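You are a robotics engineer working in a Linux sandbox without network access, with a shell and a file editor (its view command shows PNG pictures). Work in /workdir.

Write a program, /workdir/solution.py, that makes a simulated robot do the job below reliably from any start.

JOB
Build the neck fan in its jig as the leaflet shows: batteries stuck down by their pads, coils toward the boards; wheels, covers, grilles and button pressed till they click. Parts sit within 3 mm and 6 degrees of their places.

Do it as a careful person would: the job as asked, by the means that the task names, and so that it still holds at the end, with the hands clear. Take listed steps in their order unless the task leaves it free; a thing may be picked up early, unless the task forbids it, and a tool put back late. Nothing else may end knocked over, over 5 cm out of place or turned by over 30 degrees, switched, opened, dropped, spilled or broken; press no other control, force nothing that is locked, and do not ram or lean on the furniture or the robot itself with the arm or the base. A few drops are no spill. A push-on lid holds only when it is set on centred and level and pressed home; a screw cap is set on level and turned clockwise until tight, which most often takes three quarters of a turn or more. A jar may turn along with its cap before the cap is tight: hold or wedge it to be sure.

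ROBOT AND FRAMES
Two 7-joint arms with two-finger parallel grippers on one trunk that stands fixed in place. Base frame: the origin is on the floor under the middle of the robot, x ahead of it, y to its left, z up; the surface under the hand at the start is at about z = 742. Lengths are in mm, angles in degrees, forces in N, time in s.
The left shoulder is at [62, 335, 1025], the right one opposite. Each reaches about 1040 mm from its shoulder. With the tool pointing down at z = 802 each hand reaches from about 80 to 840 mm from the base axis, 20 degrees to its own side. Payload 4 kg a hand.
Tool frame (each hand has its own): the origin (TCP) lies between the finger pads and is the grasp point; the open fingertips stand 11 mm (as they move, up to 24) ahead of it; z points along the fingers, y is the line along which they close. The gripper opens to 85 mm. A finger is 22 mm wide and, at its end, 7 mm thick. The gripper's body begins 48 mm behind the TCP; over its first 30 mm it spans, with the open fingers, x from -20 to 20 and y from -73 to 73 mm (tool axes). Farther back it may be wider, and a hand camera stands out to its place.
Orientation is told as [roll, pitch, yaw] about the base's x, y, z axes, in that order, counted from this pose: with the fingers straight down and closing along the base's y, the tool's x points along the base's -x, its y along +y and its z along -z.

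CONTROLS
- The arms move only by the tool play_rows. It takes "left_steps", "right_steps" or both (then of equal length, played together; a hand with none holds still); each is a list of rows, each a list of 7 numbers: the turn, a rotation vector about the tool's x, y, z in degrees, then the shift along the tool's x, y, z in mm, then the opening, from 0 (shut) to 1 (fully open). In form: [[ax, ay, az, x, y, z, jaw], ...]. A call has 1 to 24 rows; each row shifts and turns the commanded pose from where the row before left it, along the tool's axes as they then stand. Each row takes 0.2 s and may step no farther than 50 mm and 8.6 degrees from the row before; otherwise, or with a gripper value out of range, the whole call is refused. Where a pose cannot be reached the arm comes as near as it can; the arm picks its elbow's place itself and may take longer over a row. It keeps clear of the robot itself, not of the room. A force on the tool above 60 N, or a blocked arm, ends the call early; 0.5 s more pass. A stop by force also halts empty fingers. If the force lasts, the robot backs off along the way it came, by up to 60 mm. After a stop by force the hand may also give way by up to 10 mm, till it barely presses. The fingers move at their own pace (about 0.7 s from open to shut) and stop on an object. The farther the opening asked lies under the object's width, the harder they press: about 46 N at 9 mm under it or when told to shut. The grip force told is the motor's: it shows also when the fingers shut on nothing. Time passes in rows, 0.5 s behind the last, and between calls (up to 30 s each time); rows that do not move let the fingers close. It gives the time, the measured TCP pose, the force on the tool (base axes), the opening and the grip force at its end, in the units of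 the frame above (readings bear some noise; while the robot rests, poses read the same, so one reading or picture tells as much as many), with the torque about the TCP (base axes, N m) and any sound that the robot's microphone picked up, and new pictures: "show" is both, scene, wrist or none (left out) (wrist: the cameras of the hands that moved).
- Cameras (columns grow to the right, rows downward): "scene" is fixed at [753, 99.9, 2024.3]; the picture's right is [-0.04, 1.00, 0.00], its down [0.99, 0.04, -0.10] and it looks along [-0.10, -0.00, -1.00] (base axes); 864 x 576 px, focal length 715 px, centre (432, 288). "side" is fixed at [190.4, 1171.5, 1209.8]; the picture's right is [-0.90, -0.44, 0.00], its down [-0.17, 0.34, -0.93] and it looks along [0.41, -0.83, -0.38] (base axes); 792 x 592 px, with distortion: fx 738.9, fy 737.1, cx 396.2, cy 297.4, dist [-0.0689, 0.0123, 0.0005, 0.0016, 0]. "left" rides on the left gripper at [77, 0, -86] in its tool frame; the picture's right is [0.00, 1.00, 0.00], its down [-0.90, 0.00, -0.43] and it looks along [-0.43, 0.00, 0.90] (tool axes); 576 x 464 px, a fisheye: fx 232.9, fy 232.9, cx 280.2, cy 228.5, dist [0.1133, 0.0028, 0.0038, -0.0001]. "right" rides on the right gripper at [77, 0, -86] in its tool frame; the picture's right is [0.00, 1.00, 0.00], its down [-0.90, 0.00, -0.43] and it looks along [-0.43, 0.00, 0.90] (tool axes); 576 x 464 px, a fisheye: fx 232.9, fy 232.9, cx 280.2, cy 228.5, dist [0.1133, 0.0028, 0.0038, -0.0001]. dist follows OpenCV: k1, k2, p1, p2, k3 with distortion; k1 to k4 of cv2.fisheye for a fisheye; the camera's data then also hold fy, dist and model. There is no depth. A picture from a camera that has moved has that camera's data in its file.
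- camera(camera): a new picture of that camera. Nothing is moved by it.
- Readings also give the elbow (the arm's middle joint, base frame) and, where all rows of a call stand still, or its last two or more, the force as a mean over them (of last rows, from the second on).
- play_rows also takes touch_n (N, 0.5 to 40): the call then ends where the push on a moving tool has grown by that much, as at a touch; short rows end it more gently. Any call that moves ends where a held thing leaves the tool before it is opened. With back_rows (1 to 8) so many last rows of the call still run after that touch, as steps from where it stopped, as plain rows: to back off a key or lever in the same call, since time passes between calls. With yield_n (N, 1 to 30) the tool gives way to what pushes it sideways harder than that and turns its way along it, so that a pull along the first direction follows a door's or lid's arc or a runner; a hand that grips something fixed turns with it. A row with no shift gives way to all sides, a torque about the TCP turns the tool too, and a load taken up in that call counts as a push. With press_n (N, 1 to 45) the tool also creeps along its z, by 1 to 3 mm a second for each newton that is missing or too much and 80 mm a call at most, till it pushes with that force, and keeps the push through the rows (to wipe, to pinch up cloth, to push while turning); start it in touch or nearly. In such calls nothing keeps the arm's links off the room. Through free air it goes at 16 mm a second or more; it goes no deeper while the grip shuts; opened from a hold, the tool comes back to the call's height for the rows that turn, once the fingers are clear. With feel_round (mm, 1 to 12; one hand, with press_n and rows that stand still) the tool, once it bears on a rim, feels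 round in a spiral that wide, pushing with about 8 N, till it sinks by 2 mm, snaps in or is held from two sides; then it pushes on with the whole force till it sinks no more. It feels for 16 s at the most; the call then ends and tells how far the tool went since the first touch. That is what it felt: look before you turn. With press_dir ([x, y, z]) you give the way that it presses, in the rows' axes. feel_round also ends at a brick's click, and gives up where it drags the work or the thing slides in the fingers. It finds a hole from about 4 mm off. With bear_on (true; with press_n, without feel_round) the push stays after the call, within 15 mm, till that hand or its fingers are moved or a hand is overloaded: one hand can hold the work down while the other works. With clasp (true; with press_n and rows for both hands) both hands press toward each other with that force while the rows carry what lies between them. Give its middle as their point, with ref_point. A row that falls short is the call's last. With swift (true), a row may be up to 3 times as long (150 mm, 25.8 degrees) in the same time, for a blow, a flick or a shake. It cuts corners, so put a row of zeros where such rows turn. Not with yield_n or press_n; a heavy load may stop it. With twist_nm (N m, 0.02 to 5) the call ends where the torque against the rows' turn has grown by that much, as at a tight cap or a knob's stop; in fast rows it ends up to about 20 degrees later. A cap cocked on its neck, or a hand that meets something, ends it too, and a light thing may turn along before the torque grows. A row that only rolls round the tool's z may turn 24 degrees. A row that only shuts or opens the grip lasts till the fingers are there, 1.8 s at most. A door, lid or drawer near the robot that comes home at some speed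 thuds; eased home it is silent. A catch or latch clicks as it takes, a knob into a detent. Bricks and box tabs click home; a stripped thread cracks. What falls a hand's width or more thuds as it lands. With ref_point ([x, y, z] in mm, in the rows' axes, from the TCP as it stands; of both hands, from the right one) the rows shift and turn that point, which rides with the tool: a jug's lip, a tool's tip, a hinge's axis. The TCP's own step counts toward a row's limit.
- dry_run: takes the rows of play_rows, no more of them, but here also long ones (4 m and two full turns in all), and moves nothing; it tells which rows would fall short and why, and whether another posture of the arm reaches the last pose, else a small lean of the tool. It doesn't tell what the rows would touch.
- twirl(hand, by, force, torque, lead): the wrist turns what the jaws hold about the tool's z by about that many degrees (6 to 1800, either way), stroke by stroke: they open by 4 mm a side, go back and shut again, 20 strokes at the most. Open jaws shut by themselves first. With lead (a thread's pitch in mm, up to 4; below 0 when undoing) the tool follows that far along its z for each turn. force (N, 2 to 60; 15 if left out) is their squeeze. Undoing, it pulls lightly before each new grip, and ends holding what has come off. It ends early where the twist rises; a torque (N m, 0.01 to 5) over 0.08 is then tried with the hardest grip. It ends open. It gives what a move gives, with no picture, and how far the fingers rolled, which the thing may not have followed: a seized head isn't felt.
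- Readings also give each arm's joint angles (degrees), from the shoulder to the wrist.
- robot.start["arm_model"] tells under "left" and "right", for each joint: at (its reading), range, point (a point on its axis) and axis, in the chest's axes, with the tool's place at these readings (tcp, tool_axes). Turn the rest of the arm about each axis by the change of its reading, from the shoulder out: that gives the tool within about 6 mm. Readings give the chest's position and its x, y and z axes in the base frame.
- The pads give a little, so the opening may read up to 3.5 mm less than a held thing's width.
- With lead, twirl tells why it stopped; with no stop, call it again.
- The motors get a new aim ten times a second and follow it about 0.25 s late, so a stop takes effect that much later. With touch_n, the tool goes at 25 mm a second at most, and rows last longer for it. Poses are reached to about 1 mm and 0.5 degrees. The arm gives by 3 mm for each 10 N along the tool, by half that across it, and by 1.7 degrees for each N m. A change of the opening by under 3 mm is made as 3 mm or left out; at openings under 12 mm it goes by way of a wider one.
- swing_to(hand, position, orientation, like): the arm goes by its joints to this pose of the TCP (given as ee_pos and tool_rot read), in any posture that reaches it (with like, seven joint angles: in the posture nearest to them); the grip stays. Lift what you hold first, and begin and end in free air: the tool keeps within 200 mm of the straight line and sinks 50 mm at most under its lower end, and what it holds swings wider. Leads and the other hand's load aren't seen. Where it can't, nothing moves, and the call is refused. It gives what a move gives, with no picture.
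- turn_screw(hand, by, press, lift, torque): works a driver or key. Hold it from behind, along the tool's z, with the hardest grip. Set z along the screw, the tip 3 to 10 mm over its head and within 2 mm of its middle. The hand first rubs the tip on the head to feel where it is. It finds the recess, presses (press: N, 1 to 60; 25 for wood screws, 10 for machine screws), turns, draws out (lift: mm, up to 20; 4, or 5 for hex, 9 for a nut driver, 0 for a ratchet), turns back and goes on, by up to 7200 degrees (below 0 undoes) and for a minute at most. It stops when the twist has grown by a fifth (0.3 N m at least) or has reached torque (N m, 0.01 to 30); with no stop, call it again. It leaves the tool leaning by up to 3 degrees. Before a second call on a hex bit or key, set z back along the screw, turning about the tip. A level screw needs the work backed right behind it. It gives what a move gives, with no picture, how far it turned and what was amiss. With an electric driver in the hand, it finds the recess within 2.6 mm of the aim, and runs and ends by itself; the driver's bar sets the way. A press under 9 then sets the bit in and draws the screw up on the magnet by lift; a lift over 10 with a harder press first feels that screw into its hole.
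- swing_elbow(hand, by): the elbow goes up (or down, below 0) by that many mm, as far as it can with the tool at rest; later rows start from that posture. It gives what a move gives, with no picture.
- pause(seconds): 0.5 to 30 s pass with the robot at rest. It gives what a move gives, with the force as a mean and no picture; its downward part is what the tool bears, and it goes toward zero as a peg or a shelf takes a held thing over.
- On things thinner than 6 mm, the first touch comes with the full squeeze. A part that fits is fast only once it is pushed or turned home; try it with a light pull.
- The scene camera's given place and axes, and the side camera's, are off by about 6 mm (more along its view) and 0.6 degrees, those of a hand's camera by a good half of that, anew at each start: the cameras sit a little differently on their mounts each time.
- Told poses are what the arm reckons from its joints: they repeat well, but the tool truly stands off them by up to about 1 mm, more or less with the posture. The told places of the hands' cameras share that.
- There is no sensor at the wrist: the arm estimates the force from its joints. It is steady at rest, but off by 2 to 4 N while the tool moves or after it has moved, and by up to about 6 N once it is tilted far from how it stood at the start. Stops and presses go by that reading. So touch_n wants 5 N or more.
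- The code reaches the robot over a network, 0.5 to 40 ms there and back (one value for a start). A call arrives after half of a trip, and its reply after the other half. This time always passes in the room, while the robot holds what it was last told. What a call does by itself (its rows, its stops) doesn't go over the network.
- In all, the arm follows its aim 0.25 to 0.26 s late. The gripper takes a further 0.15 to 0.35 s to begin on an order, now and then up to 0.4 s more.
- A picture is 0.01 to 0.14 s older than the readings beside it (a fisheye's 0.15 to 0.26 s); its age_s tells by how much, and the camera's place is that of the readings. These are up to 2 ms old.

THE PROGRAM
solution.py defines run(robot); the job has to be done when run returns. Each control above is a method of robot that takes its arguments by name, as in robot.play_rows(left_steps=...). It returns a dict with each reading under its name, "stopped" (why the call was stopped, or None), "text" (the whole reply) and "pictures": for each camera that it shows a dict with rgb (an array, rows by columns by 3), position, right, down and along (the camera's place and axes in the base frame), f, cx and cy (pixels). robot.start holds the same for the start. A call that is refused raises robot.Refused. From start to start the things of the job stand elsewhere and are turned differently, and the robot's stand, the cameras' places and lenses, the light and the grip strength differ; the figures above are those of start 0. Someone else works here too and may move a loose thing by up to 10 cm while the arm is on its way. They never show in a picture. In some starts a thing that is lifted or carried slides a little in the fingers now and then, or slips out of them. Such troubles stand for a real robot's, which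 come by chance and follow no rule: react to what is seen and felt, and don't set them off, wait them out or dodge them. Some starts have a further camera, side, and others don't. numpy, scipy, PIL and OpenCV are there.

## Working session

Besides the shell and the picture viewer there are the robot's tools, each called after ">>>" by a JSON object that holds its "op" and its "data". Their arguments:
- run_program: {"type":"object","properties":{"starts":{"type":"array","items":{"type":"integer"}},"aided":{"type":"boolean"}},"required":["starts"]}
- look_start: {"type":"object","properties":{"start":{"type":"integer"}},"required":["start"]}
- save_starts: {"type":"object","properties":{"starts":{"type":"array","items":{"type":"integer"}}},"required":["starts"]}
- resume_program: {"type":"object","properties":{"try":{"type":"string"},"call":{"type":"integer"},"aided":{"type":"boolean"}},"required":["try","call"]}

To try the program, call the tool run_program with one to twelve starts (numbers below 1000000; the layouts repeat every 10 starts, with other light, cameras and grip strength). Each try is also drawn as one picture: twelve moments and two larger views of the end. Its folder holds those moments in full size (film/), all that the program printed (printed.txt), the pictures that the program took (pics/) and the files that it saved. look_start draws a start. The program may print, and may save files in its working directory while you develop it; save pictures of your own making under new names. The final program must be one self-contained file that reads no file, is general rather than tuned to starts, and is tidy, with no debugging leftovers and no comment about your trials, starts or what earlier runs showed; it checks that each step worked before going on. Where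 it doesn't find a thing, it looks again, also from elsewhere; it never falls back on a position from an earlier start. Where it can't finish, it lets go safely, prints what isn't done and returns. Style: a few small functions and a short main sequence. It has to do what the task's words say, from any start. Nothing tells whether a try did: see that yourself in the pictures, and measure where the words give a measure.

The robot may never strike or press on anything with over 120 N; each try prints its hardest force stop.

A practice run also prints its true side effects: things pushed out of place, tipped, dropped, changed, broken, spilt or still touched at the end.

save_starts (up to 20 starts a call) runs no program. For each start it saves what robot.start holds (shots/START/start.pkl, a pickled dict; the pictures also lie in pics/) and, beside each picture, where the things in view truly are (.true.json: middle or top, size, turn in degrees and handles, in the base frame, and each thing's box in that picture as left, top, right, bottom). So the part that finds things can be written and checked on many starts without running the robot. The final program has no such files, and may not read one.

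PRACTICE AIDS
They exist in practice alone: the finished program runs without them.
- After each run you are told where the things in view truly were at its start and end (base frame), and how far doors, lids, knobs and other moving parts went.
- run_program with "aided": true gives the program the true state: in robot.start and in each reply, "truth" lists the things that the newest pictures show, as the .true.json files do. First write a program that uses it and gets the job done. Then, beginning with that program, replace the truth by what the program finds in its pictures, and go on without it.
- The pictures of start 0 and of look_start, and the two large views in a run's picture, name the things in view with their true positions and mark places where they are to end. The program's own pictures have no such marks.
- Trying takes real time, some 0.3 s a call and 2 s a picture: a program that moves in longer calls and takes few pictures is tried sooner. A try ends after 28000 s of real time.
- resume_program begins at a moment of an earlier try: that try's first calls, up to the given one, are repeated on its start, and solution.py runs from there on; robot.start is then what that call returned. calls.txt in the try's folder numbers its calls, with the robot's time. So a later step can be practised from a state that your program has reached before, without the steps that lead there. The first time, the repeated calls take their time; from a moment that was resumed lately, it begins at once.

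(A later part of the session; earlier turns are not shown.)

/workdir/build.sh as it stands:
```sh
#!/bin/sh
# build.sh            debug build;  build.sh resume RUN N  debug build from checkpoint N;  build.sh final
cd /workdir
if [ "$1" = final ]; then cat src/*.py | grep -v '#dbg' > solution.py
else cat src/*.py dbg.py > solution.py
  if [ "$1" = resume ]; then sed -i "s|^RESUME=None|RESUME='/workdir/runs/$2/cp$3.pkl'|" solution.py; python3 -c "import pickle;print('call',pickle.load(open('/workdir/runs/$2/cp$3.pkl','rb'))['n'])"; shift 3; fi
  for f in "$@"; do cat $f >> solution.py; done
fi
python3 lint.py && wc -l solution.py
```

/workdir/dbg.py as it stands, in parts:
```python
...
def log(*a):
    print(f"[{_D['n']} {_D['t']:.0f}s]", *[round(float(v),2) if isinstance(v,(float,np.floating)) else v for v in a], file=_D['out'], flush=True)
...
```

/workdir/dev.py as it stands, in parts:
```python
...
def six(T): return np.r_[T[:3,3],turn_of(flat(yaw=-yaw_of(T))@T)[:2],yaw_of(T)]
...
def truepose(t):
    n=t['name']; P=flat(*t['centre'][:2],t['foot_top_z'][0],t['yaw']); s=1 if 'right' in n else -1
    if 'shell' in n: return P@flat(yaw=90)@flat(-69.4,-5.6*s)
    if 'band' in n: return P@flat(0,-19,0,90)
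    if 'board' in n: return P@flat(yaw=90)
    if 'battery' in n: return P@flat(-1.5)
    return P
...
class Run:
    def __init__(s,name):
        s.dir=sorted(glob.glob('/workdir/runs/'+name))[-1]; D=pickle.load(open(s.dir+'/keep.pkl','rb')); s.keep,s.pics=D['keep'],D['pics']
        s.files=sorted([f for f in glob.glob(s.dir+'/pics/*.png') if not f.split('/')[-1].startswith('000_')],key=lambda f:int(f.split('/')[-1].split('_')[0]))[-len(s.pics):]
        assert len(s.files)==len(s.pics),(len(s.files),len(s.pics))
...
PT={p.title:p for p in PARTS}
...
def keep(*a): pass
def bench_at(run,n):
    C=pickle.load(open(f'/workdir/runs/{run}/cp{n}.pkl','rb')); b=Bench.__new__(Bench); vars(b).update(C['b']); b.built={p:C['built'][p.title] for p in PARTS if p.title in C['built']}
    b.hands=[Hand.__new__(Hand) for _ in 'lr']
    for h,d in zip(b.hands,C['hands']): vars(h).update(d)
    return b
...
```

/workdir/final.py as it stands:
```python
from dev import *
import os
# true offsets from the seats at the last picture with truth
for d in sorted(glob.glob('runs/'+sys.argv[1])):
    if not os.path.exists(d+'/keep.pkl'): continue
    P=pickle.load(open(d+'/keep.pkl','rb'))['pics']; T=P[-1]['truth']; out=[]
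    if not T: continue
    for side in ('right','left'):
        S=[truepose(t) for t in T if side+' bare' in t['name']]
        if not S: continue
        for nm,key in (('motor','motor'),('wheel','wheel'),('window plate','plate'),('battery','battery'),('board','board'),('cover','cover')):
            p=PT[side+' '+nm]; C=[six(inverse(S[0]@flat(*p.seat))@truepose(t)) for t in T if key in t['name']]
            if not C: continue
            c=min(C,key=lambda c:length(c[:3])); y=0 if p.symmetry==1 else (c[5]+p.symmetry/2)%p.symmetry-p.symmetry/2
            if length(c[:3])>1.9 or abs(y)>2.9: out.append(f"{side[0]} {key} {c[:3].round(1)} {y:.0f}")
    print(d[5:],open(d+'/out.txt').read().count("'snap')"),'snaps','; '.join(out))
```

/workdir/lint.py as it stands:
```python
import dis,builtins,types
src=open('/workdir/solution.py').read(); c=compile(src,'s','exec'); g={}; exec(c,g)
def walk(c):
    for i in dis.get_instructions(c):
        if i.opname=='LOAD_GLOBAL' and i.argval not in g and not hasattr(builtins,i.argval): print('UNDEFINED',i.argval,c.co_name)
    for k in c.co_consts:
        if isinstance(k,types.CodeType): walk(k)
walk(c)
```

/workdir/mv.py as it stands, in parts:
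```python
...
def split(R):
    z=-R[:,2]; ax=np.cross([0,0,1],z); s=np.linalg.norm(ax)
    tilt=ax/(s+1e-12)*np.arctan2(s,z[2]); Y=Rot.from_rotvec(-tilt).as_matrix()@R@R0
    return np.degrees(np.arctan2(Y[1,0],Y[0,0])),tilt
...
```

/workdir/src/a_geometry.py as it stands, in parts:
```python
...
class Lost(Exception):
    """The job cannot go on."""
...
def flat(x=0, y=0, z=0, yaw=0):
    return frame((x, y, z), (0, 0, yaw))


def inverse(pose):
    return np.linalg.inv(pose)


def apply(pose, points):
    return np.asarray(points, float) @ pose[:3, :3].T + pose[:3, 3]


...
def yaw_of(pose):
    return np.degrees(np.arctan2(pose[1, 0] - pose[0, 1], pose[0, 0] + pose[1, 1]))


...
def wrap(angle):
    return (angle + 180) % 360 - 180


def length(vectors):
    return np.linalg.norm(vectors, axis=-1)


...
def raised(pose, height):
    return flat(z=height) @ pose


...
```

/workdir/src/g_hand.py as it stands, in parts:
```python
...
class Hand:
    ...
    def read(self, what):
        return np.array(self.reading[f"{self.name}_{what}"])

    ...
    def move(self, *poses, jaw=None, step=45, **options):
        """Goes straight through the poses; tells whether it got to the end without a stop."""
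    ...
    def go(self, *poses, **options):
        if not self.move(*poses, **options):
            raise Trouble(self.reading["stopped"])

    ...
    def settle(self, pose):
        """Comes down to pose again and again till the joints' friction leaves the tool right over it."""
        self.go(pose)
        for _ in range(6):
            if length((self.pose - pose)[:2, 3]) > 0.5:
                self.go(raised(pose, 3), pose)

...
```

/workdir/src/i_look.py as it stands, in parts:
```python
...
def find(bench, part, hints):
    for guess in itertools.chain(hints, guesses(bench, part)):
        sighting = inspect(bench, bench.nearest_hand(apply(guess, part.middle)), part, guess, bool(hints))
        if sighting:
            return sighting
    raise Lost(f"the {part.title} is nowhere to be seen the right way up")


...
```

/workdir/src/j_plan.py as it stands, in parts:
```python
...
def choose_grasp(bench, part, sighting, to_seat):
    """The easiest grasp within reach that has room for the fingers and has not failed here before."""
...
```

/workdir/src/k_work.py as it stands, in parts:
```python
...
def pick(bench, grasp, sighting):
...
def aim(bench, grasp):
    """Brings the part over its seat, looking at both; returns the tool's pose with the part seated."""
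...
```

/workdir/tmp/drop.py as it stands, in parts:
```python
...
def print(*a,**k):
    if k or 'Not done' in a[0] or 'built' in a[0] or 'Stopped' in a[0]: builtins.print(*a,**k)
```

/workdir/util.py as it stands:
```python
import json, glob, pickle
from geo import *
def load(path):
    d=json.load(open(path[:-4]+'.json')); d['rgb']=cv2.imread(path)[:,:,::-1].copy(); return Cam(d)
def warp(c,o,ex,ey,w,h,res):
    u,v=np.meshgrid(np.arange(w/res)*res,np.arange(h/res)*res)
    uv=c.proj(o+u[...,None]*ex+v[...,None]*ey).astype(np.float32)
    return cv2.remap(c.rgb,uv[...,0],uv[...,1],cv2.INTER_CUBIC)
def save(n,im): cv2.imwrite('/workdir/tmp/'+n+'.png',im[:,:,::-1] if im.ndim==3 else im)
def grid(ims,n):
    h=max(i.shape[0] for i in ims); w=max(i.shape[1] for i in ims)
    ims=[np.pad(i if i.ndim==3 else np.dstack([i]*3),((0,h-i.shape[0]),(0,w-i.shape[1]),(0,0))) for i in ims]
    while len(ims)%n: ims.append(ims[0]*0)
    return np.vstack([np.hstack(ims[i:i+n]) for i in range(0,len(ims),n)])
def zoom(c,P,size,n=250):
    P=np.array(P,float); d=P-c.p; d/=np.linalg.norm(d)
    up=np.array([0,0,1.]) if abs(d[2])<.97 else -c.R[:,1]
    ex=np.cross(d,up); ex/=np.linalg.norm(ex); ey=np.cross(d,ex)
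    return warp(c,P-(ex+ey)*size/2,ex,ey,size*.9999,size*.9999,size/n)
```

>>> {"op": "run_program", "data": {"starts": [60,61,62,63,64,65,66,67,68,69], "aided": true}}

```text
start 60: the program ran to its end; ended at 2045 s after 1181 calls; force stops 0; side effects: none; picture: runs/036_start60/film.png
truly, at the start (base frame, mm): left bare shell middle [642.0, 320.0, 750.0], turned -84.0 degrees; blower motor middle [472.0, 174.0, 746.0], turned 168.0 degrees; window plate middle [697.0, 605.0, 744.0], turned -142.0 degrees; padded battery middle [870.0, -160.0, 749.0], turned 140.0 degrees; charging board middle [853.0, 471.0, 744.0], turned -64.0 degrees; right bare shell middle [710.0, -54.0, 750.0], turned -84.0 degrees; blower motor middle [744.0, -303.0, 746.0], turned 34.0 degrees; window plate middle [596.0, -311.0, 744.0], turned 4.0 degrees; padded battery middle [707.0, -377.0, 749.0], turned 131.0 degrees; control board middle [735.0, -243.0, 744.0], turned -55.0 degrees; neck band middle [575.0, 408.0, 745.0], turned -163.0 degrees; blower wheel middle [594.0, 691.0, 745.0], turned -60.0 degrees; left shell cover middle [352.0, 285.0, 746.0], turned -170.0 degrees; blue intake grille middle [712.0, 412.0, 743.0], turned -76.0 degrees; blower wheel middle [958.0, -305.0, 745.0], turned 148.0 degrees; right shell cover middle [699.0, -154.0, 748.0], turned -89.0 degrees
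truly, at the end (base frame, mm): left bare shell middle [648.0, 200.0, 762.0], turned -84.0 degrees; blower motor middle [579.0, 198.0, 760.0], turned -171.0 degrees; window plate middle [579.0, 198.0, 775.0], turned -174.0 degrees; padded battery middle [645.0, 205.0, 763.0], turned 6.0 degrees; charging board middle [702.0, 208.0, 766.0], turned -84.0 degrees; right bare shell middle [663.0, 62.0, 762.0], turned -84.0 degrees; blower motor middle [595.0, 49.0, 760.0], turned 40.0 degrees; window plate middle [596.0, 49.0, 775.0], turned 6.0 degrees; padded battery middle [661.0, 56.0, 763.0], turned 6.0 degrees; control board middle [717.0, 65.0, 766.0], turned -84.0 degrees; neck band middle [757.0, 142.0, 763.0], turned -84.0 degrees; blower wheel middle [579.0, 198.0, 763.0], turned -84.0 degrees; left shell cover middle [648.0, 200.0, 777.0], turned -84.0 degrees; blue intake grille middle [579.0, 198.0, 786.0], turned -71.0 degrees; blower wheel middle [595.0, 49.0, 763.0], turned 169.0 degrees; right shell cover middle [663.0, 62.0, 778.0], turned -84.0 degrees
The neck fan is built.

start 61: the program ran to its end; ended at 1973 s after 1170 calls; force stops 0; side effects: none; picture: runs/036_start61/film.png
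truly, at the start (base frame, mm): left bare shell middle [418.0, 155.0, 755.0], turned -158.0 degrees; blower motor middle [579.0, 688.0, 751.0], turned -60.0 degrees; window plate middle [677.0, 533.0, 749.0], turned -22.0 degrees; padded battery middle [760.0, -316.0, 754.0], turned -157.0 degrees; charging board middle [658.0, 428.0, 749.0], turned -59.0 degrees; right bare shell middle [615.0, 27.0, 755.0], turned -89.0 degrees; blower motor middle [423.0, 14.0, 751.0], turned 44.0 degrees; window plate middle [809.0, -296.0, 749.0], turned 10.0 degrees; padded battery middle [500.0, -133.0, 754.0], turned -85.0 degrees; control board middle [681.0, -251.0, 749.0], turned -76.0 degrees; neck band middle [808.0, 689.0, 750.0], turned -9.0 degrees; blower wheel middle [526.0, 468.0, 751.0], turned -76.0 degrees; left shell cover middle [408.0, 411.0, 752.0], turned 20.0 degrees; blue intake grille middle [577.0, 627.0, 749.0], turned 14.0 degrees; blower wheel middle [600.0, -181.0, 751.0], turned 53.0 degrees; right shell cover middle [649.0, -66.0, 753.0], turned -85.0 degrees
truly, at the end (base frame, mm): left bare shell middle [615.0, 279.0, 767.0], turned -88.0 degrees; blower motor middle [545.0, 282.0, 765.0], turned -88.0 degrees; window plate middle [545.0, 283.0, 781.0], turned -87.0 degrees; padded battery middle [612.0, 285.0, 768.0], turned 2.0 degrees; charging board middle [670.0, 284.0, 771.0], turned -88.0 degrees; right bare shell middle [620.0, 141.0, 767.0], turned -88.0 degrees; blower motor middle [551.0, 133.0, 765.0], turned 91.0 degrees; window plate middle [550.0, 133.0, 781.0], turned 1.0 degrees; padded battery middle [617.0, 135.0, 768.0], turned 3.0 degrees; control board middle [675.0, 140.0, 771.0], turned -88.0 degrees; neck band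 middle [720.0, 214.0, 768.0], turned -88.0 degrees; blower wheel middle [545.0, 282.0, 768.0], turned -89.0 degrees; left shell cover middle [615.0, 279.0, 782.0], turned -88.0 degrees; blue intake grille middle [545.0, 283.0, 791.0], turned -14.0 degrees; blower wheel middle [551.0, 133.0, 768.0], turned 36.0 degrees; right shell cover middle [620.0, 141.0, 783.0], turned -88.0 degrees
neck band: it slipped out of the fingers
left cover: it slid in the fingers
left cover: it slipped out of the fingers
left cover: it slid in the fingers
right grille: it slipped out of the fingers
The neck fan is built.

start 62: the program ran to its end; ended at 1814 s after 1096 calls; force stops 0; side effects: none; picture: runs/036_start62/film.png
truly, at the start (base frame, mm): left bare shell middle [651.0, 231.0, 743.0], turned -91.0 degrees; blower motor middle [380.0, 192.0, 739.0], turned 41.0 degrees; window plate middle [513.0, 422.0, 737.0], turned -79.0 degrees; padded battery middle [783.0, -432.0, 742.0], turned 64.0 degrees; charging board middle [811.0, 368.0, 737.0], turned 115.0 degrees; right bare shell middle [405.0, 49.0, 743.0], turned -166.0 degrees; blower motor middle [628.0, -124.0, 739.0], turned -77.0 degrees; window plate middle [716.0, -141.0, 737.0], turned 160.0 degrees; padded battery middle [628.0, -384.0, 742.0], turned 78.0 degrees; control board middle [874.0, -196.0, 737.0], turned -147.0 degrees; neck band middle [801.0, 494.0, 738.0], turned -87.0 degrees; blower wheel middle [890.0, 331.0, 739.0], turned 62.0 degrees; left shell cover middle [663.0, 335.0, 740.0], turned -86.0 degrees; blue intake grille middle [587.0, 443.0, 737.0], turned -15.0 degrees; blower wheel middle [462.0, -340.0, 739.0], turned 139.0 degrees; right shell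 cover middle [434.0, -206.0, 741.0], turned 116.0 degrees
truly, at the end (base frame, mm): left bare shell middle [620.0, 118.0, 755.0], turned -93.0 degrees; blower motor middle [551.0, 127.0, 753.0], turned -22.0 degrees; window plate middle [550.0, 126.0, 769.0], turned -95.0 degrees; padded battery middle [610.0, -27.0, 756.0], turned -3.0 degrees; charging board middle [674.0, 119.0, 759.0], turned -92.0 degrees; right bare shell middle [613.0, -21.0, 755.0], turned -93.0 degrees; blower motor middle [543.0, -24.0, 753.0], turned -95.0 degrees; window plate middle [543.0, -24.0, 769.0], turned 176.0 degrees; padded battery middle [617.0, 124.0, 756.0], turned -3.0 degrees; control board middle [667.0, -27.0, 759.0], turned -92.0 degrees; neck band middle [718.0, 43.0, 756.0], turned -93.0 degrees; blower wheel middle [551.0, 127.0, 756.0], turned 12.0 degrees; left shell cover middle [620.0, 118.0, 770.0], turned -93.0 degrees; blue intake grille middle [551.0, 127.0, 779.0], turned -33.0 degrees; blower wheel middle [543.0, -24.0, 756.0], turned 140.0 degrees; right shell cover middle [613.0, -21.0, 771.0], turned -92.0 degrees
The neck fan is built.

start 63: the program ran to its end; ended at 1852 s after 1111 calls; force stops 0; side effects: none; picture: runs/036_start63/film.png
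truly, at the start (base frame, mm): left bare shell middle [476.0, 27.0, 741.0], turned -171.0 degrees; blower motor middle [627.0, 367.0, 737.0], turned 133.0 degrees; window plate middle [522.0, 430.0, 735.0], turned 82.0 degrees; padded battery middle [668.0, -307.0, 740.0], turned 59.0 degrees; charging board middle [655.0, 103.0, 735.0], turned -35.0 degrees; right bare shell middle [388.0, -191.0, 741.0], turned 0.0 degrees; blower motor middle [606.0, -471.0, 737.0], turned -168.0 degrees; window plate middle [695.0, -529.0, 735.0], turned -178.0 degrees; padded battery middle [738.0, -215.0, 746.0], turned 91.0 degrees; control board middle [731.0, -315.0, 735.0], turned 169.0 degrees; neck band middle [717.0, 252.0, 736.0], turned -174.0 degrees; blower wheel middle [690.0, 471.0, 737.0], turned 141.0 degrees; left shell cover middle [481.0, 257.0, 738.0], turned -102.0 degrees; blue intake grille middle [932.0, 283.0, 735.0], turned 26.0 degrees; blower wheel middle [815.0, -329.0, 737.0], turned -97.0 degrees; right shell cover middle [391.0, -434.0, 739.0], turned -30.0 degrees
truly, at the end (base frame, mm): left bare shell middle [634.0, 0.0, 753.0], turned -87.0 degrees; blower motor middle [564.0, 2.0, 751.0], turned 122.0 degrees; window plate middle [564.0, 2.0, 767.0], turned 4.0 degrees; padded battery middle [638.0, -145.0, 754.0], turned 3.0 degrees; charging board middle [688.0, 6.0, 757.0], turned -87.0 degrees; right bare shell middle [641.0, -139.0, 753.0], turned -87.0 degrees; blower motor middle [572.0, -148.0, 751.0], turned -151.0 degrees; window plate middle [572.0, -149.0, 767.0], turned -177.0 degrees; padded battery middle [631.0, 6.0, 754.0], turned 3.0 degrees; control board middle [696.0, -139.0, 757.0], turned -87.0 degrees; neck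 band middle [739.0, -63.0, 754.0], turned -87.0 degrees; blower wheel middle [564.0, 2.0, 754.0], turned 129.0 degrees; left shell cover middle [633.0, 0.0, 768.0], turned -87.0 degrees; blue intake grille middle [564.0, 2.0, 777.0], turned -31.0 degrees; blower wheel middle [572.0, -148.0, 754.0], turned -145.0 degrees; right shell cover middle [641.0, -139.0, 770.0], turned -87.0 degrees
right shell: it slipped out of the fingers
left motor: it slipped out of the fingers
The neck fan is built.

start 64: the program ran to its end; ended at 1679 s after 1017 calls; force stops 0; side effects: none; picture: runs/036_start64/film.png
truly, at the start (base frame, mm): left bare shell middle [693.0, 178.0, 753.0], turned -105.0 degrees; blower motor middle [718.0, 533.0, 749.0], turned 18.0 degrees; window plate middle [498.0, 222.0, 747.0], turned -76.0 degrees; padded battery middle [549.0, -388.0, 752.0], turned 94.0 degrees; charging board middle [849.0, 156.0, 747.0], turned -44.0 degrees; right bare shell middle [447.0, -157.0, 753.0], turned -42.0 degrees; blower motor middle [612.0, -443.0, 749.0], turned 6.0 degrees; window plate middle [630.0, -333.0, 747.0], turned -86.0 degrees; padded battery middle [701.0, -329.0, 752.0], turned -101.0 degrees; control board middle [659.0, -402.0, 747.0], turned -71.0 degrees; neck band middle [844.0, 429.0, 748.0], turned -46.0 degrees; blower wheel middle [371.0, 201.0, 749.0], turned 24.0 degrees; left shell cover middle [752.0, 292.0, 750.0], turned -97.0 degrees; blue intake grille middle [642.0, 422.0, 747.0], turned -158.0 degrees; blower wheel middle [517.0, -494.0, 749.0], turned 31.0 degrees; right shell cover middle [695.0, -200.0, 751.0], turned 62.0 degrees
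truly, at the end (base frame, mm): left bare shell middle [656.0, 52.0, 765.0], turned -93.0 degrees; blower motor middle [587.0, 61.0, 763.0], turned -1.0 degrees; window plate middle [587.0, 61.0, 779.0], turned -95.0 degrees; padded battery middle [647.0, -93.0, 766.0], turned -3.0 degrees; charging board middle [710.0, 52.0, 769.0], turned -95.0 degrees; right bare shell middle [649.0, -88.0, 765.0], turned -93.0 degrees; blower motor middle [580.0, -90.0, 763.0], turned 18.0 degrees; window plate middle [580.0, -90.0, 779.0], turned -93.0 degrees; padded battery middle [653.0, 58.0, 766.0], turned -3.0 degrees; control board middle [704.0, -93.0, 769.0], turned -93.0 degrees; neck band middle [755.0, -23.0, 766.0], turned -93.0 degrees; blower wheel middle [587.0, 61.0, 766.0], turned -40.0 degrees; left shell cover middle [656.0, 52.0, 780.0], turned -93.0 degrees; blue intake grille middle [587.0, 61.0, 789.0], turned -175.0 degrees; blower wheel middle [580.0, -90.0, 766.0], turned 41.0 degrees; right shell cover middle [649.0, -88.0, 781.0], turned -93.0 degrees
right shell: it slipped out of the fingers
The neck fan is built.

start 65: the program ran to its end; ended at 1954 s after 1155 calls; force stops 0; side effects: none; picture: runs/036_start65/film.png
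truly, at the start (base frame, mm): left bare shell middle [393.0, 328.0, 758.0], turned 94.0 degrees; blower motor middle [660.0, 410.0, 754.0], turned -39.0 degrees; window plate middle [813.0, 596.0, 752.0], turned -64.0 degrees; padded battery middle [442.0, -212.0, 757.0], turned -149.0 degrees; charging board middle [324.0, 549.0, 752.0], turned -62.0 degrees; right bare shell middle [590.0, -28.0, 758.0], turned -90.0 degrees; blower motor middle [489.0, -223.0, 754.0], turned -57.0 degrees; window plate middle [299.0, -28.0, 752.0], turned -62.0 degrees; padded battery middle [726.0, -63.0, 757.0], turned 101.0 degrees; control board middle [690.0, -301.0, 752.0], turned -54.0 degrees; neck band middle [797.0, 408.0, 753.0], turned -41.0 degrees; blower wheel middle [512.0, 677.0, 753.0], turned 132.0 degrees; left shell cover middle [466.0, 467.0, 755.0], turned 106.0 degrees; blue intake grille middle [735.0, 540.0, 752.0], turned 156.0 degrees; blower wheel middle [620.0, -198.0, 753.0], turned -91.0 degrees; right shell cover middle [590.0, -116.0, 756.0], turned -90.0 degrees
truly, at the end (base frame, mm): left bare shell middle [582.0, 230.0, 770.0], turned -90.0 degrees; blower motor middle [513.0, 235.0, 768.0], turned -53.0 degrees; window plate middle [514.0, 235.0, 783.0], turned -180.0 degrees; padded battery middle [581.0, 85.0, 771.0], turned 0.0 degrees; charging board middle [637.0, 233.0, 774.0], turned -91.0 degrees; right bare shell middle [583.0, 91.0, 770.0], turned -90.0 degrees; blower motor middle [513.0, 86.0, 768.0], turned -43.0 degrees; window plate middle [514.0, 86.0, 783.0], turned -1.0 degrees; padded battery middle [579.0, 235.0, 771.0], turned 0.0 degrees; control board middle [637.0, 87.0, 774.0], turned -91.0 degrees; neck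 band middle [685.0, 161.0, 771.0], turned -89.0 degrees; blower wheel middle [513.0, 235.0, 771.0], turned 86.0 degrees; left shell cover middle [582.0, 230.0, 785.0], turned -89.0 degrees; blue intake grille middle [513.0, 235.0, 794.0], turned 142.0 degrees; blower wheel middle [513.0, 86.0, 771.0], turned -109.0 degrees; right shell cover middle [583.0, 91.0, 786.0], turned -91.0 degrees
left grille: it slipped out of the fingers
The neck fan is built.

start 66: the program ran to its end; ended at 1887 s after 1120 calls; force stops 0; side effects: none; picture: runs/036_start66/film.png
truly, at the start (base frame, mm): left bare shell middle [377.0, 144.0, 752.0], turned -173.0 degrees; blower motor middle [607.0, 438.0, 748.0], turned -70.0 degrees; window plate middle [495.0, 473.0, 746.0], turned -122.0 degrees; padded battery middle [577.0, -293.0, 751.0], turned -53.0 degrees; charging board middle [616.0, 625.0, 746.0], turned 22.0 degrees; right bare shell middle [618.0, 8.0, 752.0], turned -94.0 degrees; blower motor middle [748.0, -38.0, 748.0], turned -152.0 degrees; window plate middle [584.0, -187.0, 746.0], turned -174.0 degrees; padded battery middle [695.0, -340.0, 751.0], turned -39.0 degrees; control board middle [662.0, -167.0, 746.0], turned -150.0 degrees; neck band middle [870.0, 635.0, 747.0], turned -24.0 degrees; blower wheel middle [514.0, 689.0, 748.0], turned -16.0 degrees; left shell cover middle [389.0, 586.0, 749.0], turned -75.0 degrees; blue intake grille middle [758.0, 562.0, 746.0], turned -173.0 degrees; blower wheel middle [557.0, -115.0, 748.0], turned -164.0 degrees; right shell cover middle [396.0, -126.0, 750.0], turned -38.0 degrees
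truly, at the end (base frame, mm): left bare shell middle [608.0, 266.0, 764.0], turned -88.0 degrees; blower motor middle [539.0, 270.0, 762.0], turned -84.0 degrees; window plate middle [539.0, 270.0, 778.0], turned -178.0 degrees; padded battery middle [605.0, 272.0, 765.0], turned 2.0 degrees; charging board middle [663.0, 270.0, 768.0], turned -89.0 degrees; right bare shell middle [612.0, 127.0, 764.0], turned -88.0 degrees; blower motor middle [543.0, 119.0, 762.0], turned 179.0 degrees; window plate middle [543.0, 120.0, 778.0], turned -173.0 degrees; padded battery middle [609.0, 122.0, 765.0], turned 1.0 degrees; control board middle [668.0, 126.0, 768.0], turned -88.0 degrees; neck band middle [713.0, 200.0, 765.0], turned -88.0 degrees; blower wheel middle [539.0, 270.0, 765.0], turned -62.0 degrees; left shell cover middle [608.0, 266.0, 779.0], turned -89.0 degrees; blue intake grille middle [539.0, 270.0, 788.0], turned 172.0 degrees; blower wheel middle [543.0, 119.0, 765.0], turned -115.0 degrees; right shell cover middle [612.0, 127.0, 780.0], turned -88.0 degrees
right board: it is no longer where it was
left cover: it slipped out of the fingers
The neck fan is built.

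start 67: the program ran to its end; ended at 1940 s after 1143 calls; force stops 0; side effects: none; picture: runs/036_start67/film.png
truly, at the start (base frame, mm): left bare shell middle [560.0, 189.0, 750.0], turned 100.0 degrees; blower motor middle [493.0, 486.0, 746.0], turned -47.0 degrees; window plate middle [641.0, 476.0, 744.0], turned 3.0 degrees; padded battery middle [466.0, -243.0, 749.0], turned -165.0 degrees; charging board middle [523.0, 422.0, 744.0], turned 10.0 degrees; right bare shell middle [499.0, -471.0, 750.0], turned -143.0 degrees; blower motor middle [825.0, -302.0, 746.0], turned 23.0 degrees; window plate middle [565.0, -323.0, 744.0], turned -100.0 degrees; padded battery middle [806.0, -484.0, 749.0], turned 108.0 degrees; control board middle [688.0, -434.0, 744.0], turned 110.0 degrees; neck band middle [905.0, 474.0, 745.0], turned -133.0 degrees; blower wheel middle [728.0, 276.0, 746.0], turned 109.0 degrees; left shell cover middle [580.0, 324.0, 747.0], turned -69.0 degrees; blue intake grille middle [765.0, 422.0, 744.0], turned -68.0 degrees; blower wheel middle [419.0, 48.0, 746.0], turned 110.0 degrees; right shell cover middle [702.0, -204.0, 748.0], turned 157.0 degrees
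truly, at the end (base frame, mm): left bare shell middle [620.0, 85.0, 762.0], turned -89.0 degrees; blower motor middle [550.0, 89.0, 760.0], turned -60.0 degrees; window plate middle [550.0, 90.0, 776.0], turned 1.0 degrees; padded battery middle [617.0, 91.0, 763.0], turned 1.0 degrees; charging board middle [675.0, 90.0, 766.0], turned -89.0 degrees; right bare shell middle [623.0, -54.0, 762.0], turned -89.0 degrees; blower motor middle [554.0, -61.0, 760.0], turned -36.0 degrees; window plate middle [554.0, -61.0, 776.0], turned -91.0 degrees; padded battery middle [622.0, -60.0, 763.0], turned 1.0 degrees; control board middle [677.0, -56.0, 766.0], turned -89.0 degrees; neck band middle [724.0, 17.0, 763.0], turned -89.0 degrees; blower wheel middle [550.0, 89.0, 763.0], turned 109.0 degrees; left shell cover middle [620.0, 85.0, 777.0], turned -88.0 degrees; blue intake grille middle [551.0, 89.0, 786.0], turned -66.0 degrees; blower wheel middle [554.0, -61.0, 763.0], turned 70.0 degrees; right shell cover middle [623.0, -54.0, 778.0], turned -89.0 degrees
left shell: it slipped out of the fingers
The neck fan is built.

start 68: the program ran to its end; ended at 2075 s after 1203 calls; force stops 0; side effects: none; picture: runs/036_start68/film.png
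truly, at the start (base frame, mm): left bare shell middle [412.0, 214.0, 751.0], turned 167.0 degrees; blower motor middle [540.0, 547.0, 747.0], turned -108.0 degrees; window plate middle [839.0, 455.0, 745.0], turned 57.0 degrees; padded battery middle [605.0, 112.0, 762.0], turned -92.0 degrees; charging board middle [658.0, 359.0, 745.0], turned 48.0 degrees; right bare shell middle [537.0, -120.0, 751.0], turned -77.0 degrees; blower motor middle [548.0, -281.0, 747.0], turned 165.0 degrees; window plate middle [963.0, -139.0, 745.0], turned -104.0 degrees; padded battery middle [835.0, -305.0, 750.0], turned 165.0 degrees; control board middle [646.0, -243.0, 745.0], turned 158.0 degrees; neck band middle [696.0, 626.0, 746.0], turned -135.0 degrees; blower wheel middle [440.0, 523.0, 747.0], turned -60.0 degrees; left shell cover middle [596.0, 448.0, 748.0], turned -78.0 degrees; blue intake grille middle [754.0, 417.0, 745.0], turned 45.0 degrees; blower wheel middle [537.0, -356.0, 747.0], turned 25.0 degrees; right shell cover middle [769.0, -142.0, 749.0], turned 101.0 degrees
truly, at the end (base frame, mm): left bare shell middle [619.0, 212.0, 763.0], turned -84.0 degrees; blower motor middle [550.0, 210.0, 761.0], turned -138.0 degrees; window plate middle [550.0, 210.0, 777.0], turned 95.0 degrees; padded battery middle [616.0, 217.0, 764.0], turned 5.0 degrees; charging board middle [674.0, 220.0, 767.0], turned -85.0 degrees; right bare shell middle [632.0, 73.0, 763.0], turned -85.0 degrees; blower motor middle [564.0, 60.0, 761.0], turned 166.0 degrees; window plate middle [565.0, 61.0, 777.0], turned -171.0 degrees; padded battery middle [630.0, 67.0, 764.0], turned 6.0 degrees; control board middle [688.0, 76.0, 767.0], turned -79.0 degrees;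 neck band middle [728.0, 152.0, 764.0], turned -84.0 degrees; blower wheel middle [550.0, 210.0, 764.0], turned -84.0 degrees; left shell cover middle [619.0, 212.0, 778.0], turned -84.0 degrees; blue intake grille middle [550.0, 210.0, 787.0], turned 51.0 degrees; blower wheel middle [564.0, 60.0, 764.0], turned 28.0 degrees; right shell cover middle [632.0, 73.0, 780.0], turned -84.0 degrees
left motor: it is no longer where it was
right window plate: it slipped out of the fingers
right cover: it slid in the fingers
The neck fan is built.

start 69: the program ran to its end; ended at 1911 s after 1140 calls; force stops 0; side effects: none; picture: runs/036_start69/film.png
truly, at the start (base frame, mm): left bare shell middle [668.0, 287.0, 743.0], turned -89.0 degrees; blower motor middle [528.0, 406.0, 739.0], turned 20.0 degrees; window plate middle [633.0, 518.0, 737.0], turned -173.0 degrees; padded battery middle [540.0, -274.0, 742.0], turned 135.0 degrees; charging board middle [527.0, 278.0, 737.0], turned 153.0 degrees; right bare shell middle [741.0, -61.0, 743.0], turned -85.0 degrees; blower motor middle [557.0, -81.0, 739.0], turned 151.0 degrees; window plate middle [560.0, -397.0, 737.0], turned -30.0 degrees; padded battery middle [765.0, -366.0, 742.0], turned -107.0 degrees; control board middle [699.0, -327.0, 737.0], turned -131.0 degrees; neck band middle [830.0, 543.0, 738.0], turned 152.0 degrees; blower wheel middle [705.0, 593.0, 738.0], turned 6.0 degrees; left shell cover middle [713.0, 396.0, 739.0], turned -92.0 degrees; blue intake grille middle [477.0, 523.0, 736.0], turned -18.0 degrees; blower wheel middle [487.0, 32.0, 738.0], turned 85.0 degrees; right shell cover middle [683.0, -170.0, 741.0], turned -93.0 degrees
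truly, at the end (base frame, mm): left bare shell middle [641.0, 174.0, 755.0], turned -85.0 degrees; blower motor middle [572.0, 172.0, 753.0], turned 11.0 degrees; window plate middle [574.0, 173.0, 769.0], turned -175.0 degrees; padded battery middle [638.0, 179.0, 756.0], turned 5.0 degrees; charging board middle [696.0, 182.0, 759.0], turned -82.0 degrees; right bare shell middle [654.0, 36.0, 755.0], turned -85.0 degrees; blower motor middle [586.0, 24.0, 753.0], turned 126.0 degrees; window plate middle [586.0, 24.0, 768.0], turned 5.0 degrees; padded battery middle [652.0, 30.0, 756.0], turned 5.0 degrees; control board middle [708.0, 38.0, 759.0], turned -85.0 degrees; neck band middle [749.0, 114.0, 756.0], turned -84.0 degrees; blower wheel middle [572.0, 172.0, 756.0], turned 0.0 degrees; left shell cover middle [640.0, 174.0, 770.0], turned -85.0 degrees; blue intake grille middle [571.0, 173.0, 779.0], turned -43.0 degrees; blower wheel middle [586.0, 24.0, 756.0], turned 117.0 degrees; right shell cover middle [654.0, 36.0, 771.0], turned -85.0 degrees
The neck fan is built.
```

```bash
cd /workdir; python3 final.py '036*'; grep TURNED runs/036_*/out.txt | sed 's/runs.036_//; s/.out.txt//; s/array//; s/\.0\b//g' | tr -s ' ' | cut -c1-190 | head -40; grep -h "CHECK.*board" runs/036_start68/out.txt runs/033_start47/out.txt | cut -c1-140
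```

```text
036_start60 7 snaps 
036_start61 7 snaps 
036_start62 7 snaps l plate [-0.9 -1.3  1.3] -2
036_start63 7 snaps 
036_start64 7 snaps 
036_start65 7 snaps l plate [ 1.4 -0.6  1.3] 0
036_start66 7 snaps r plate [0.2 1.  1.3] 5
036_start67 7 snaps 
036_start68 7 snaps r plate [ 1.6 -0.5  1.3] 4; r board [1.3 0.7 0.4] 6
036_start69 7 snaps l plate [ 2.6 -0.8 -0.7] 0; l board [0.8 0.6 0.4] 3
start62:[891 1500s] TURNED window plate [552, 126, 768] -92 0 [550, 126, 769] -95 0 play_rows {'left_steps': (([ 0.01, 0.02, 12.03]), 0.5), 'touch_n': 7}
start63:[110 222s] TURNED right bare shell [388, -191, 741] 0 0 [387, -192, 741] -2 0 play_rows {'right_steps': (([-47.04, -43.76, -73.54]), 1)}
start63:[170 323s] TURNED left bare shell [476, 27, 741] -171 0 [474, 31, 741] -159 0 play_rows {'right_steps': (([0., 0., 0.]), 0.5882352941176471)}
start64:[91 186s] TURNED right bare shell [447, -157, 753] -42 0 [445, -157, 753] -44 0 play_rows {'right_steps': (([-46.4 , -23.17, -75.76]), 1)}
start64:[813 1365s] TURNED window plate [588, 60, 778] -92 0 [587, 61, 779] -95 0 play_rows {'left_steps': (([ 0.07, 0.06, 12.03]), 0.5), 'touch_n': 7}
start66:[937 1592s] TURNED window plate [545, 119, 777] -179 0 [545, 119, 778] -173 0 play_rows {'left_steps': (([-3. , -0.01, 10.21]), 0.047058823529411764), 'touch_n': 7}
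start67:[879 1520s] TURNED window plate [554, -61, 775] -89 0 [554, -61, 776] -91 0 play_rows {'right_steps': (([ 0.15, 0.13, 12.01]), 0.5), 'touch_n': 7}
start68:[941 1657s] TURNED window plate [565, 60, 777] -173 0 [566, 61, 777] -171 0 play_rows {'left_steps': (([-0.07, 0.11, 12.14]), 0.5), 'touch_n': 7}
[762 1355s]   CHECK right board [-0.57 -0.03  0.26 -0.   -0.   -0.12] rise 0.26 [ 40.33 -71.9   10.61   0.    -0.    -0.16]
[801 1419s]   CHECK left board [ 0.24  0.28  0.43 -0.    0.01 -0.45] rise 0.43 [41.61 72.95 11.    0.   -0.   -0.62]
[705 1229s]   CHECK right board [ 0.52  0.13  0.04 -0.   -0.    0.19] rise 0.04 [ 42.9  -71.38  10.29  -0.    -0.    -0.05]
[781 1431s]   CHECK left board [-0.32  0.02  0.33 -0.   -0.   -0.12] rise 0.33 [40.9  71.96 10.69 -0.   -0.   -0.14]
```

```bash
cd /workdir && cat > tmp/jump.py <<'EOF'
import sys; sys.path.insert(0,'/workdir')
from dev import *
import os,re
for d in sorted(sum((glob.glob('runs/'+a) for a in sys.argv[2:]),[])):
    if not os.path.exists(d+'/keep.pkl'): continue
    P=pickle.load(open(d+'/keep.pkl','rb'))['pics']; L=open(d+'/out.txt').read().splitlines()
    if not P[-1]['truth']: continue
    for side in ('right','left'):
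        S=[truepose(t) for t in P[-1]['truth'] if side+' bare' in t['name']]
        if not S: continue
        last=None; pt=PT[side+' '+sys.argv[1]]; c=apply(S[0],np.add(pt.seat,(0,0,pt.height/2)))
        for p in P:
            for t in p['truth'] or []:
                if pt.name in t['name'] and length(t['centre']-c)<4:
                    if last and (abs(wrap(t['yaw']-last[1]))>=2 or length(np.subtract(t['centre'],last[2])[:2])>1.9):
                        ev=[l.split(']')[1].split()[0] for l in L if last[0]<int(l[1:].split()[0])<p['n']]
                        part=[l.split('PART')[1] for l in L if 'PART' in l and int(l[1:].split()[0])<p['n']][-1]
                        print(d[5:],side,last[0],p['n'],wrap(t['yaw']-last[1]),np.subtract(t['centre'],last[2]),part,{e:ev.count(e) for e in ev if e in('press','lower','SOUND','TROUBLE')})
                    last=(p['n'],t['yaw'],t['centre'])
EOF
python3 tmp/jump.py board '03[356]*'
```

```text
033_start36 right 852 862 1.0 [-2.  0.  0.]  right cover {'lower': 1}
033_start36 left 799 810 -1.0 [2. 0. 0.]  neck band {'lower': 1}
033_start36 left 909 921 1.0 [-3.  0.  0.]  left cover {'lower': 1}
033_start40 left 1332 1344 3.0 [-1.  0.  0.]  left grille {'press': 6, 'SOUND': 1}
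033_start47 right 888 899 1.0 [2. 0. 0.]  right cover {'press': 5, 'SOUND': 1}
033_start48 right 807 816 0.0 [2. 0. 0.]  neck band {'lower': 1}
033_start48 right 886 895 -2.0 [-2. -1.  0.]  right cover {'lower': 1}
033_start48 right 901 912 2.0 [-1.  0.  0.]  right cover {'press': 5, 'SOUND': 1}
035_start50 right 982 993 2.0 [0. 0. 0.]  right button {'lower': 1}
035_start51 right 768 777 0.0 [ 2. -1.  0.]  neck band {'lower': 1}
035_start52 left 749 764 -3.0 [1. 0. 0.]  neck band {}
035_start54 right 880 890 0.0 [-2.  0.  0.]  right button {'press': 4, 'SOUND': 1}
035_start54 left 702 711 0.0 [ 2. -1.  0.]  neck band {'lower': 1}
035_start54 left 804 813 1.0 [-2.  1.  0.]  left cover {'lower': 1}
035_start55 left 956 967 2.0 [-2.  2.  0.]  left cover {'lower': 1}
035_start58 right 846 855 1.0 [-2. -1.  0.]  right cover {'lower': 1}
035_start58 right 958 973 -2.0 [ 1. -2.  0.]  right button {'lower': 1}
035_start59 left 868 877 0.0 [2. 0. 0.]  left cover {'lower': 1}
035_start59 left 1142 1154 0.0 [-2.  1.  0.]  left grille {'press': 6, 'SOUND': 1}
036_start60 right 892 905 0.0 [-2. -1.  0.]  right cover {'lower': 1}
036_start62 left 885 896 1.0 [-2.  1.  0.]  left cover {'lower': 1}
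036_start65 left 782 796 0.0 [ 2. -1.  0.]  neck band {'lower': 1}
036_start65 left 918 929 -1.0 [-2.  2.  0.]  left cover {'lower': 1}
036_start67 right 836 845 0.0 [ 2. -1.  0.]  neck band {'lower': 1}
036_start68 right 826 836 0.0 [2. 1. 0.]  neck band {'lower': 1}
036_start68 right 952 962 2.0 [0. 0. 0.]  right cover {'press': 4, 'SOUND': 1}
036_start68 right 1008 1020 2.0 [1. 0. 0.]  left cover {'press': 6, 'SOUND': 1}
036_start69 right 787 799 4.0 [2. 0. 0.]  right cover {'lower': 1}
036_start69 right 805 817 -4.0 [-1.  1.  0.]  right cover {'press': 6, 'SOUND': 1}
036_start69 left 747 756 -1.0 [ 2. -1.  0.]  neck band {'lower': 1}
036_start69 left 847 857 3.0 [-2.  1.  0.]  left cover {'lower': 1}
```

```bash
cd /workdir && cat > tmp/phase.py <<'EOF'
import sys; sys.path.insert(0,'/workdir')
from dev import *
import os,collections
A=collections.defaultdict(list)
for d in sorted(sum((glob.glob('runs/'+a) for a in sys.argv[1:]),[])):
    if not os.path.exists(d+'/cp17.pkl') or not os.path.exists(d+'/keep.pkl'): continue
    P=pickle.load(open(d+'/keep.pkl','rb'))['pics']
    for cp in (12,13,15,18):
        n=pickle.load(open(d+f'/cp{cp}.pkl','rb'))['n'] if cp<18 else P[-1]['n']-1
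        T=[p for p in P if p['n']>n][0]['truth']
        SS={s:[t for t in T if s+' bare' in t['name']] for s in ('right','left')}
        if not all(SS.values()): continue
        J=bench_at(d[5:],12).jig
        for side in ('right','left'):
            S=flat(*SS[side][0]['centre'],yaw_of(J))@flat(-69.4,-5.6 if side=='right' else 5.6)
            A[side+' shell',cp].append([*(inverse(J)@S)[:2,3]-PT[side+' shell'].seat[:2],wrap(SS[side][0]['yaw']+90-yaw_of(J))])
            for nm in ('board','window plate','battery'):
                p=PT[side+' '+nm]; C=[six(inverse(S@flat(*p.seat))@truepose(t)) for t in T if nm in t['name']]
                C=[c for c in C if length(c[:2])<8]
                if C: A[p.title,cp].append([*C[0][:2],(C[0][5]+45)%90-45])
for k in sorted(A): a=np.array(A[k]); print(k,len(a),'mean',a.mean(0),'sd',a.std(0),'max',length(a[:,:2]).max().round(1),abs(a[:,2]).max().round(1))
EOF
python3 tmp/phase.py '03[356]*'
```

```text
('left battery', 12) 26 mean [-0.8   0.03 -0.05] sd [0.65 0.44 0.3 ] max 2.0 0.8
('left battery', 13) 26 mean [-0.77  0.08 -0.13] sd [0.63 0.44 0.43] max 2.0 1.3
('left battery', 15) 26 mean [-0.79  0.28 -0.13] sd [0.54 0.43 0.32] max 2.0 1.1
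('left battery', 18) 26 mean [-0.84  0.19 -0.09] sd [0.54 0.41 0.42] max 2.0 1.4
('left board', 12) 26 mean [ 0.08  0.4  -0.05] sd [0.58 0.5  0.41] max 1.6 1.1
('left board', 13) 26 mean [ 0.15  0.32 -0.29] sd [0.7  0.53 0.87] max 1.7 4.1
('left board', 15) 26 mean [ 0.1   0.73 -0.09] sd [0.58 0.44 1.05] max 1.8 3.1
('left board', 18) 26 mean [ 0.01  0.63 -0.02] sd [0.6  0.46 1.26] max 1.8 3.1
('left shell', 12) 26 mean [-0.62  0.48  0.1 ] sd [0.66 0.7  0.39] max 2.5 0.9
('left shell', 13) 26 mean [-0.01  0.16 -0.05] sd [1.02 0.73 0.31] max 2.5 0.9
('left shell', 15) 26 mean [-0.56  0.28  0.06] sd [0.67 0.71 0.34] max 2.5 0.9
('left shell', 18) 26 mean [-0.7   0.41 -0.02] sd [0.61 0.65 0.26] max 2.5 0.6
('left window plate', 12) 26 mean [-0.32  0.03  0.37] sd [0.44 0.48 0.63] max 1.4 1.5
('left window plate', 13) 26 mean [-0.09  0.3   0.02] sd [0.44 0.42 1.35] max 1.1 6.1
('left window plate', 15) 26 mean [0.07 0.04 0.21] sd [1.06 0.58 2.03] max 4.6 7.7
('left window plate', 18) 26 mean [0.14 0.09 0.21] sd [0.72 0.63 2.04] max 2.6 7.7
('right battery', 12) 26 mean [-0.53 -0.13 -0.05] sd [0.53 0.54 0.46] max 1.9 1.2
('right battery', 13) 26 mean [-0.83 -0.13 -0.13] sd [0.54 0.41 0.32] max 1.9 0.9
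('right battery', 15) 26 mean [-0.64 -0.25  0.02] sd [0.6  0.41 0.41] max 1.9 1.0
('right battery', 18) 26 mean [-0.53 -0.13  0.06] sd [0.53 0.35 0.4 ] max 1.4 1.0
('right board', 12) 26 mean [ 0.12 -0.25  0.1 ] sd [0.7  0.65 0.35] max 2.4 0.9
('right board', 13) 26 mean [ 0.01 -0.6   0.02] sd [0.75 0.52 0.38] max 2.0 0.9
('right board', 15) 26 mean [ 0.01 -0.52  0.41] sd [0.75 0.5  1.14] max 2.3 5.5
('right board', 18) 26 mean [-0.01 -0.37  0.37] sd [0.82 0.64 1.23] max 2.3 5.5
('right shell', 12) 26 mean [-0.19  0.48 -0.13] sd [0.62 0.56 0.37] max 1.5 1.2
('right shell', 13) 26 mean [ 0.7   0.57 -0.09] sd [0.62 0.59 0.23] max 2.4 0.5
('right shell', 15) 26 mean [-0.15  0.63 -0.13] sd [0.68 0.49 0.23] max 1.6 0.6
('right shell', 18) 26 mean [-0.58  0.3  -0.09] sd [0.68 0.7  0.26] max 2.2 0.6
('right window plate', 12) 26 mean [-0.12 -0.03 -0.29] sd [0.5  0.66 0.51] max 2.0 1.2
('right window plate', 13) 26 mean [-0.23  0.09 -0.32] sd [0.56 0.63 0.69] max 2.0 1.5
('right window plate', 15) 26 mean [ 0.15 -0.19 -0.32] sd [0.57 0.54 1.2 ] max 1.6 3.5
('right window plate', 18) 26 mean [ 0.29 -0.16 -0.29] sd [0.57 0.66 1.76] max 1.7 5.6
```

```bash
cd /workdir && cat > tmp/x1.py <<'EOF'
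_bi=build_in
def build_in(bench, part):
    if part.name not in ('cover',): return _bi(bench,part)
    s=find(bench,part,[]); g=choose_grasp(bench,part,s,True); h=g.hand; pick(bench,g,s); seated=aim(bench,g)
    def state(): 
        T=h.reading['truth']; return np.array([[*t['centre'][:2],t['yaw']] for nm in ('plate','board') for t in [min((t for t in T if nm in t['name']),key=lambda t:length(t['centre']-seated[:3,3]))]])
    h.settle(raised(seated,6))
    for rep in range(2):
      for step in (3,1,0.5):
        o=[]
        for i in range(14):
            h.go(raised(seated,4),step=2); a=state()
            h.move(raised(seated,-6),step=step,touch_n=7); b=state(); o.append(wrap((b-a)[:,2]).astype(int).tolist())
        log('STEP',step,o,(h.pose-seated)[:3,3])
    raise Lost('x')
EOF
./build.sh resume 012_start10 8 tmp/x1.py
```

```text
call 478
1481 solution.py
```

>>> {"op": "resume_program", "data": {"try": "012_start10", "call": 478, "aided": true}}

```text
start 10: the program ran to its end; ended at 1766 s after 539 calls; force stops 0; side effects: nf cover r is still touched; picture: runs/037_start10/film.png
truly, at the start (base frame, mm): left bare shell middle [642.0, 320.0, 756.0], turned -84.0 degrees; blower motor middle [472.0, 174.0, 751.0], turned 168.0 degrees; window plate middle [697.0, 605.0, 749.0], turned -142.0 degrees; padded battery middle [870.0, -160.0, 754.0], turned 140.0 degrees; charging board middle [853.0, 471.0, 749.0], turned -64.0 degrees; right bare shell middle [710.0, -54.0, 756.0], turned -84.0 degrees; blower motor middle [744.0, -303.0, 751.0], turned 34.0 degrees; window plate middle [596.0, -311.0, 749.0], turned 4.0 degrees; padded battery middle [707.0, -377.0, 754.0], turned 131.0 degrees; control board middle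 [735.0, -243.0, 749.0], turned -55.0 degrees; neck band middle [575.0, 408.0, 751.0], turned -163.0 degrees; blower wheel middle [594.0, 691.0, 751.0], turned -60.0 degrees; left shell cover middle [352.0, 285.0, 752.0], turned -170.0 degrees; blue intake grille middle [712.0, 412.0, 749.0], turned -76.0 degrees; blower wheel middle [958.0, -305.0, 751.0], turned 148.0 degrees; right shell cover middle [699.0, -154.0, 754.0], turned -89.0 degrees
truly, at the end (base frame, mm): left bare shell middle [649.0, 200.0, 768.0], turned -84.0 degrees; window plate middle [579.0, 199.0, 781.0], turned -174.0 degrees; padded battery middle [646.0, 206.0, 768.0], turned 6.0 degrees; charging board middle [703.0, 209.0, 771.0], turned -84.0 degrees; right bare shell middle [664.0, 62.0, 768.0], turned -84.0 degrees; window plate middle [595.0, 49.0, 781.0], turned 7.0 degrees; padded battery middle [661.0, 56.0, 768.0], turned 6.0 degrees; control board middle [718.0, 64.0, 771.0], turned -83.0 degrees; neck band middle [758.0, 141.0, 769.0], turned -84.0 degrees; blower wheel middle [579.0, 199.0, 769.0], turned -103.0 degrees; left shell cover middle [352.0, 285.0, 752.0], turned -170.0 degrees; blue intake grille middle [712.0, 412.0, 749.0], turned -76.0 degrees; blower wheel middle [595.0, 49.0, 769.0], turned -132.0 degrees; right shell cover middle [155.0, -687.0, 895.0], turned -166.0 degrees; red intake grille middle [497.0, -150.0, 749.0], turned 117.0 degrees; button cap middle [513.0, -24.0, 750.0], turned -143.0 degrees
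Stopped: x.
Not done: right cover, left cover, right button, right grille, left grille
```

```bash
cd /workdir && grep "STEP\|SOUND" runs/037_start10/out.txt | tr -d ' ' | cut -c1-200
```

```text
[8741483s]STEP3[[1,0],[0,0],[0,0],[0,0],[0,0],[0,0],[0,0],[0,0],[1,0],[0,0],[0,0],[0,0],[0,0],[0,0]][0.560.11.15]
[9021530s]STEP1[[0,0],[0,0],[0,0],[0,0],[0,0],[0,0],[0,0],[0,0],[0,0],[0,0],[0,0],[0,0],[0,0],[0,0]][0.760.11.05]
[9301602s]STEP0.5[[0,0],[0,0],[0,0],[0,0],[0,0],[0,0],[0,0],[0,0],[0,0],[0,0],[0,0],[0,0],[0,0],[0,0]][0.66-0.21.25]
[9581636s]STEP3[[0,0],[0,0],[0,0],[0,0],[0,0],[0,0],[0,0],[0,0],[0,0],[0,0],[0,0],[0,0],[0,0],[0,0]][0.66-0.1.05]
[9861684s]STEP1[[0,0],[0,0],[0,1],[0,0],[0,0],[0,0],[0,0],[0,0],[0,0],[0,0],[0,0],[0,0],[0,0],[0,0]][0.760.21.15]
[10141757s]STEP0.5[[0,0],[0,0],[0,0],[0,0],[0,0],[0,0],[0,0],[0,0],[0,0],[0,0],[0,0],[0,0],[0,0],[0,0]][1.06-0.1.05]
```

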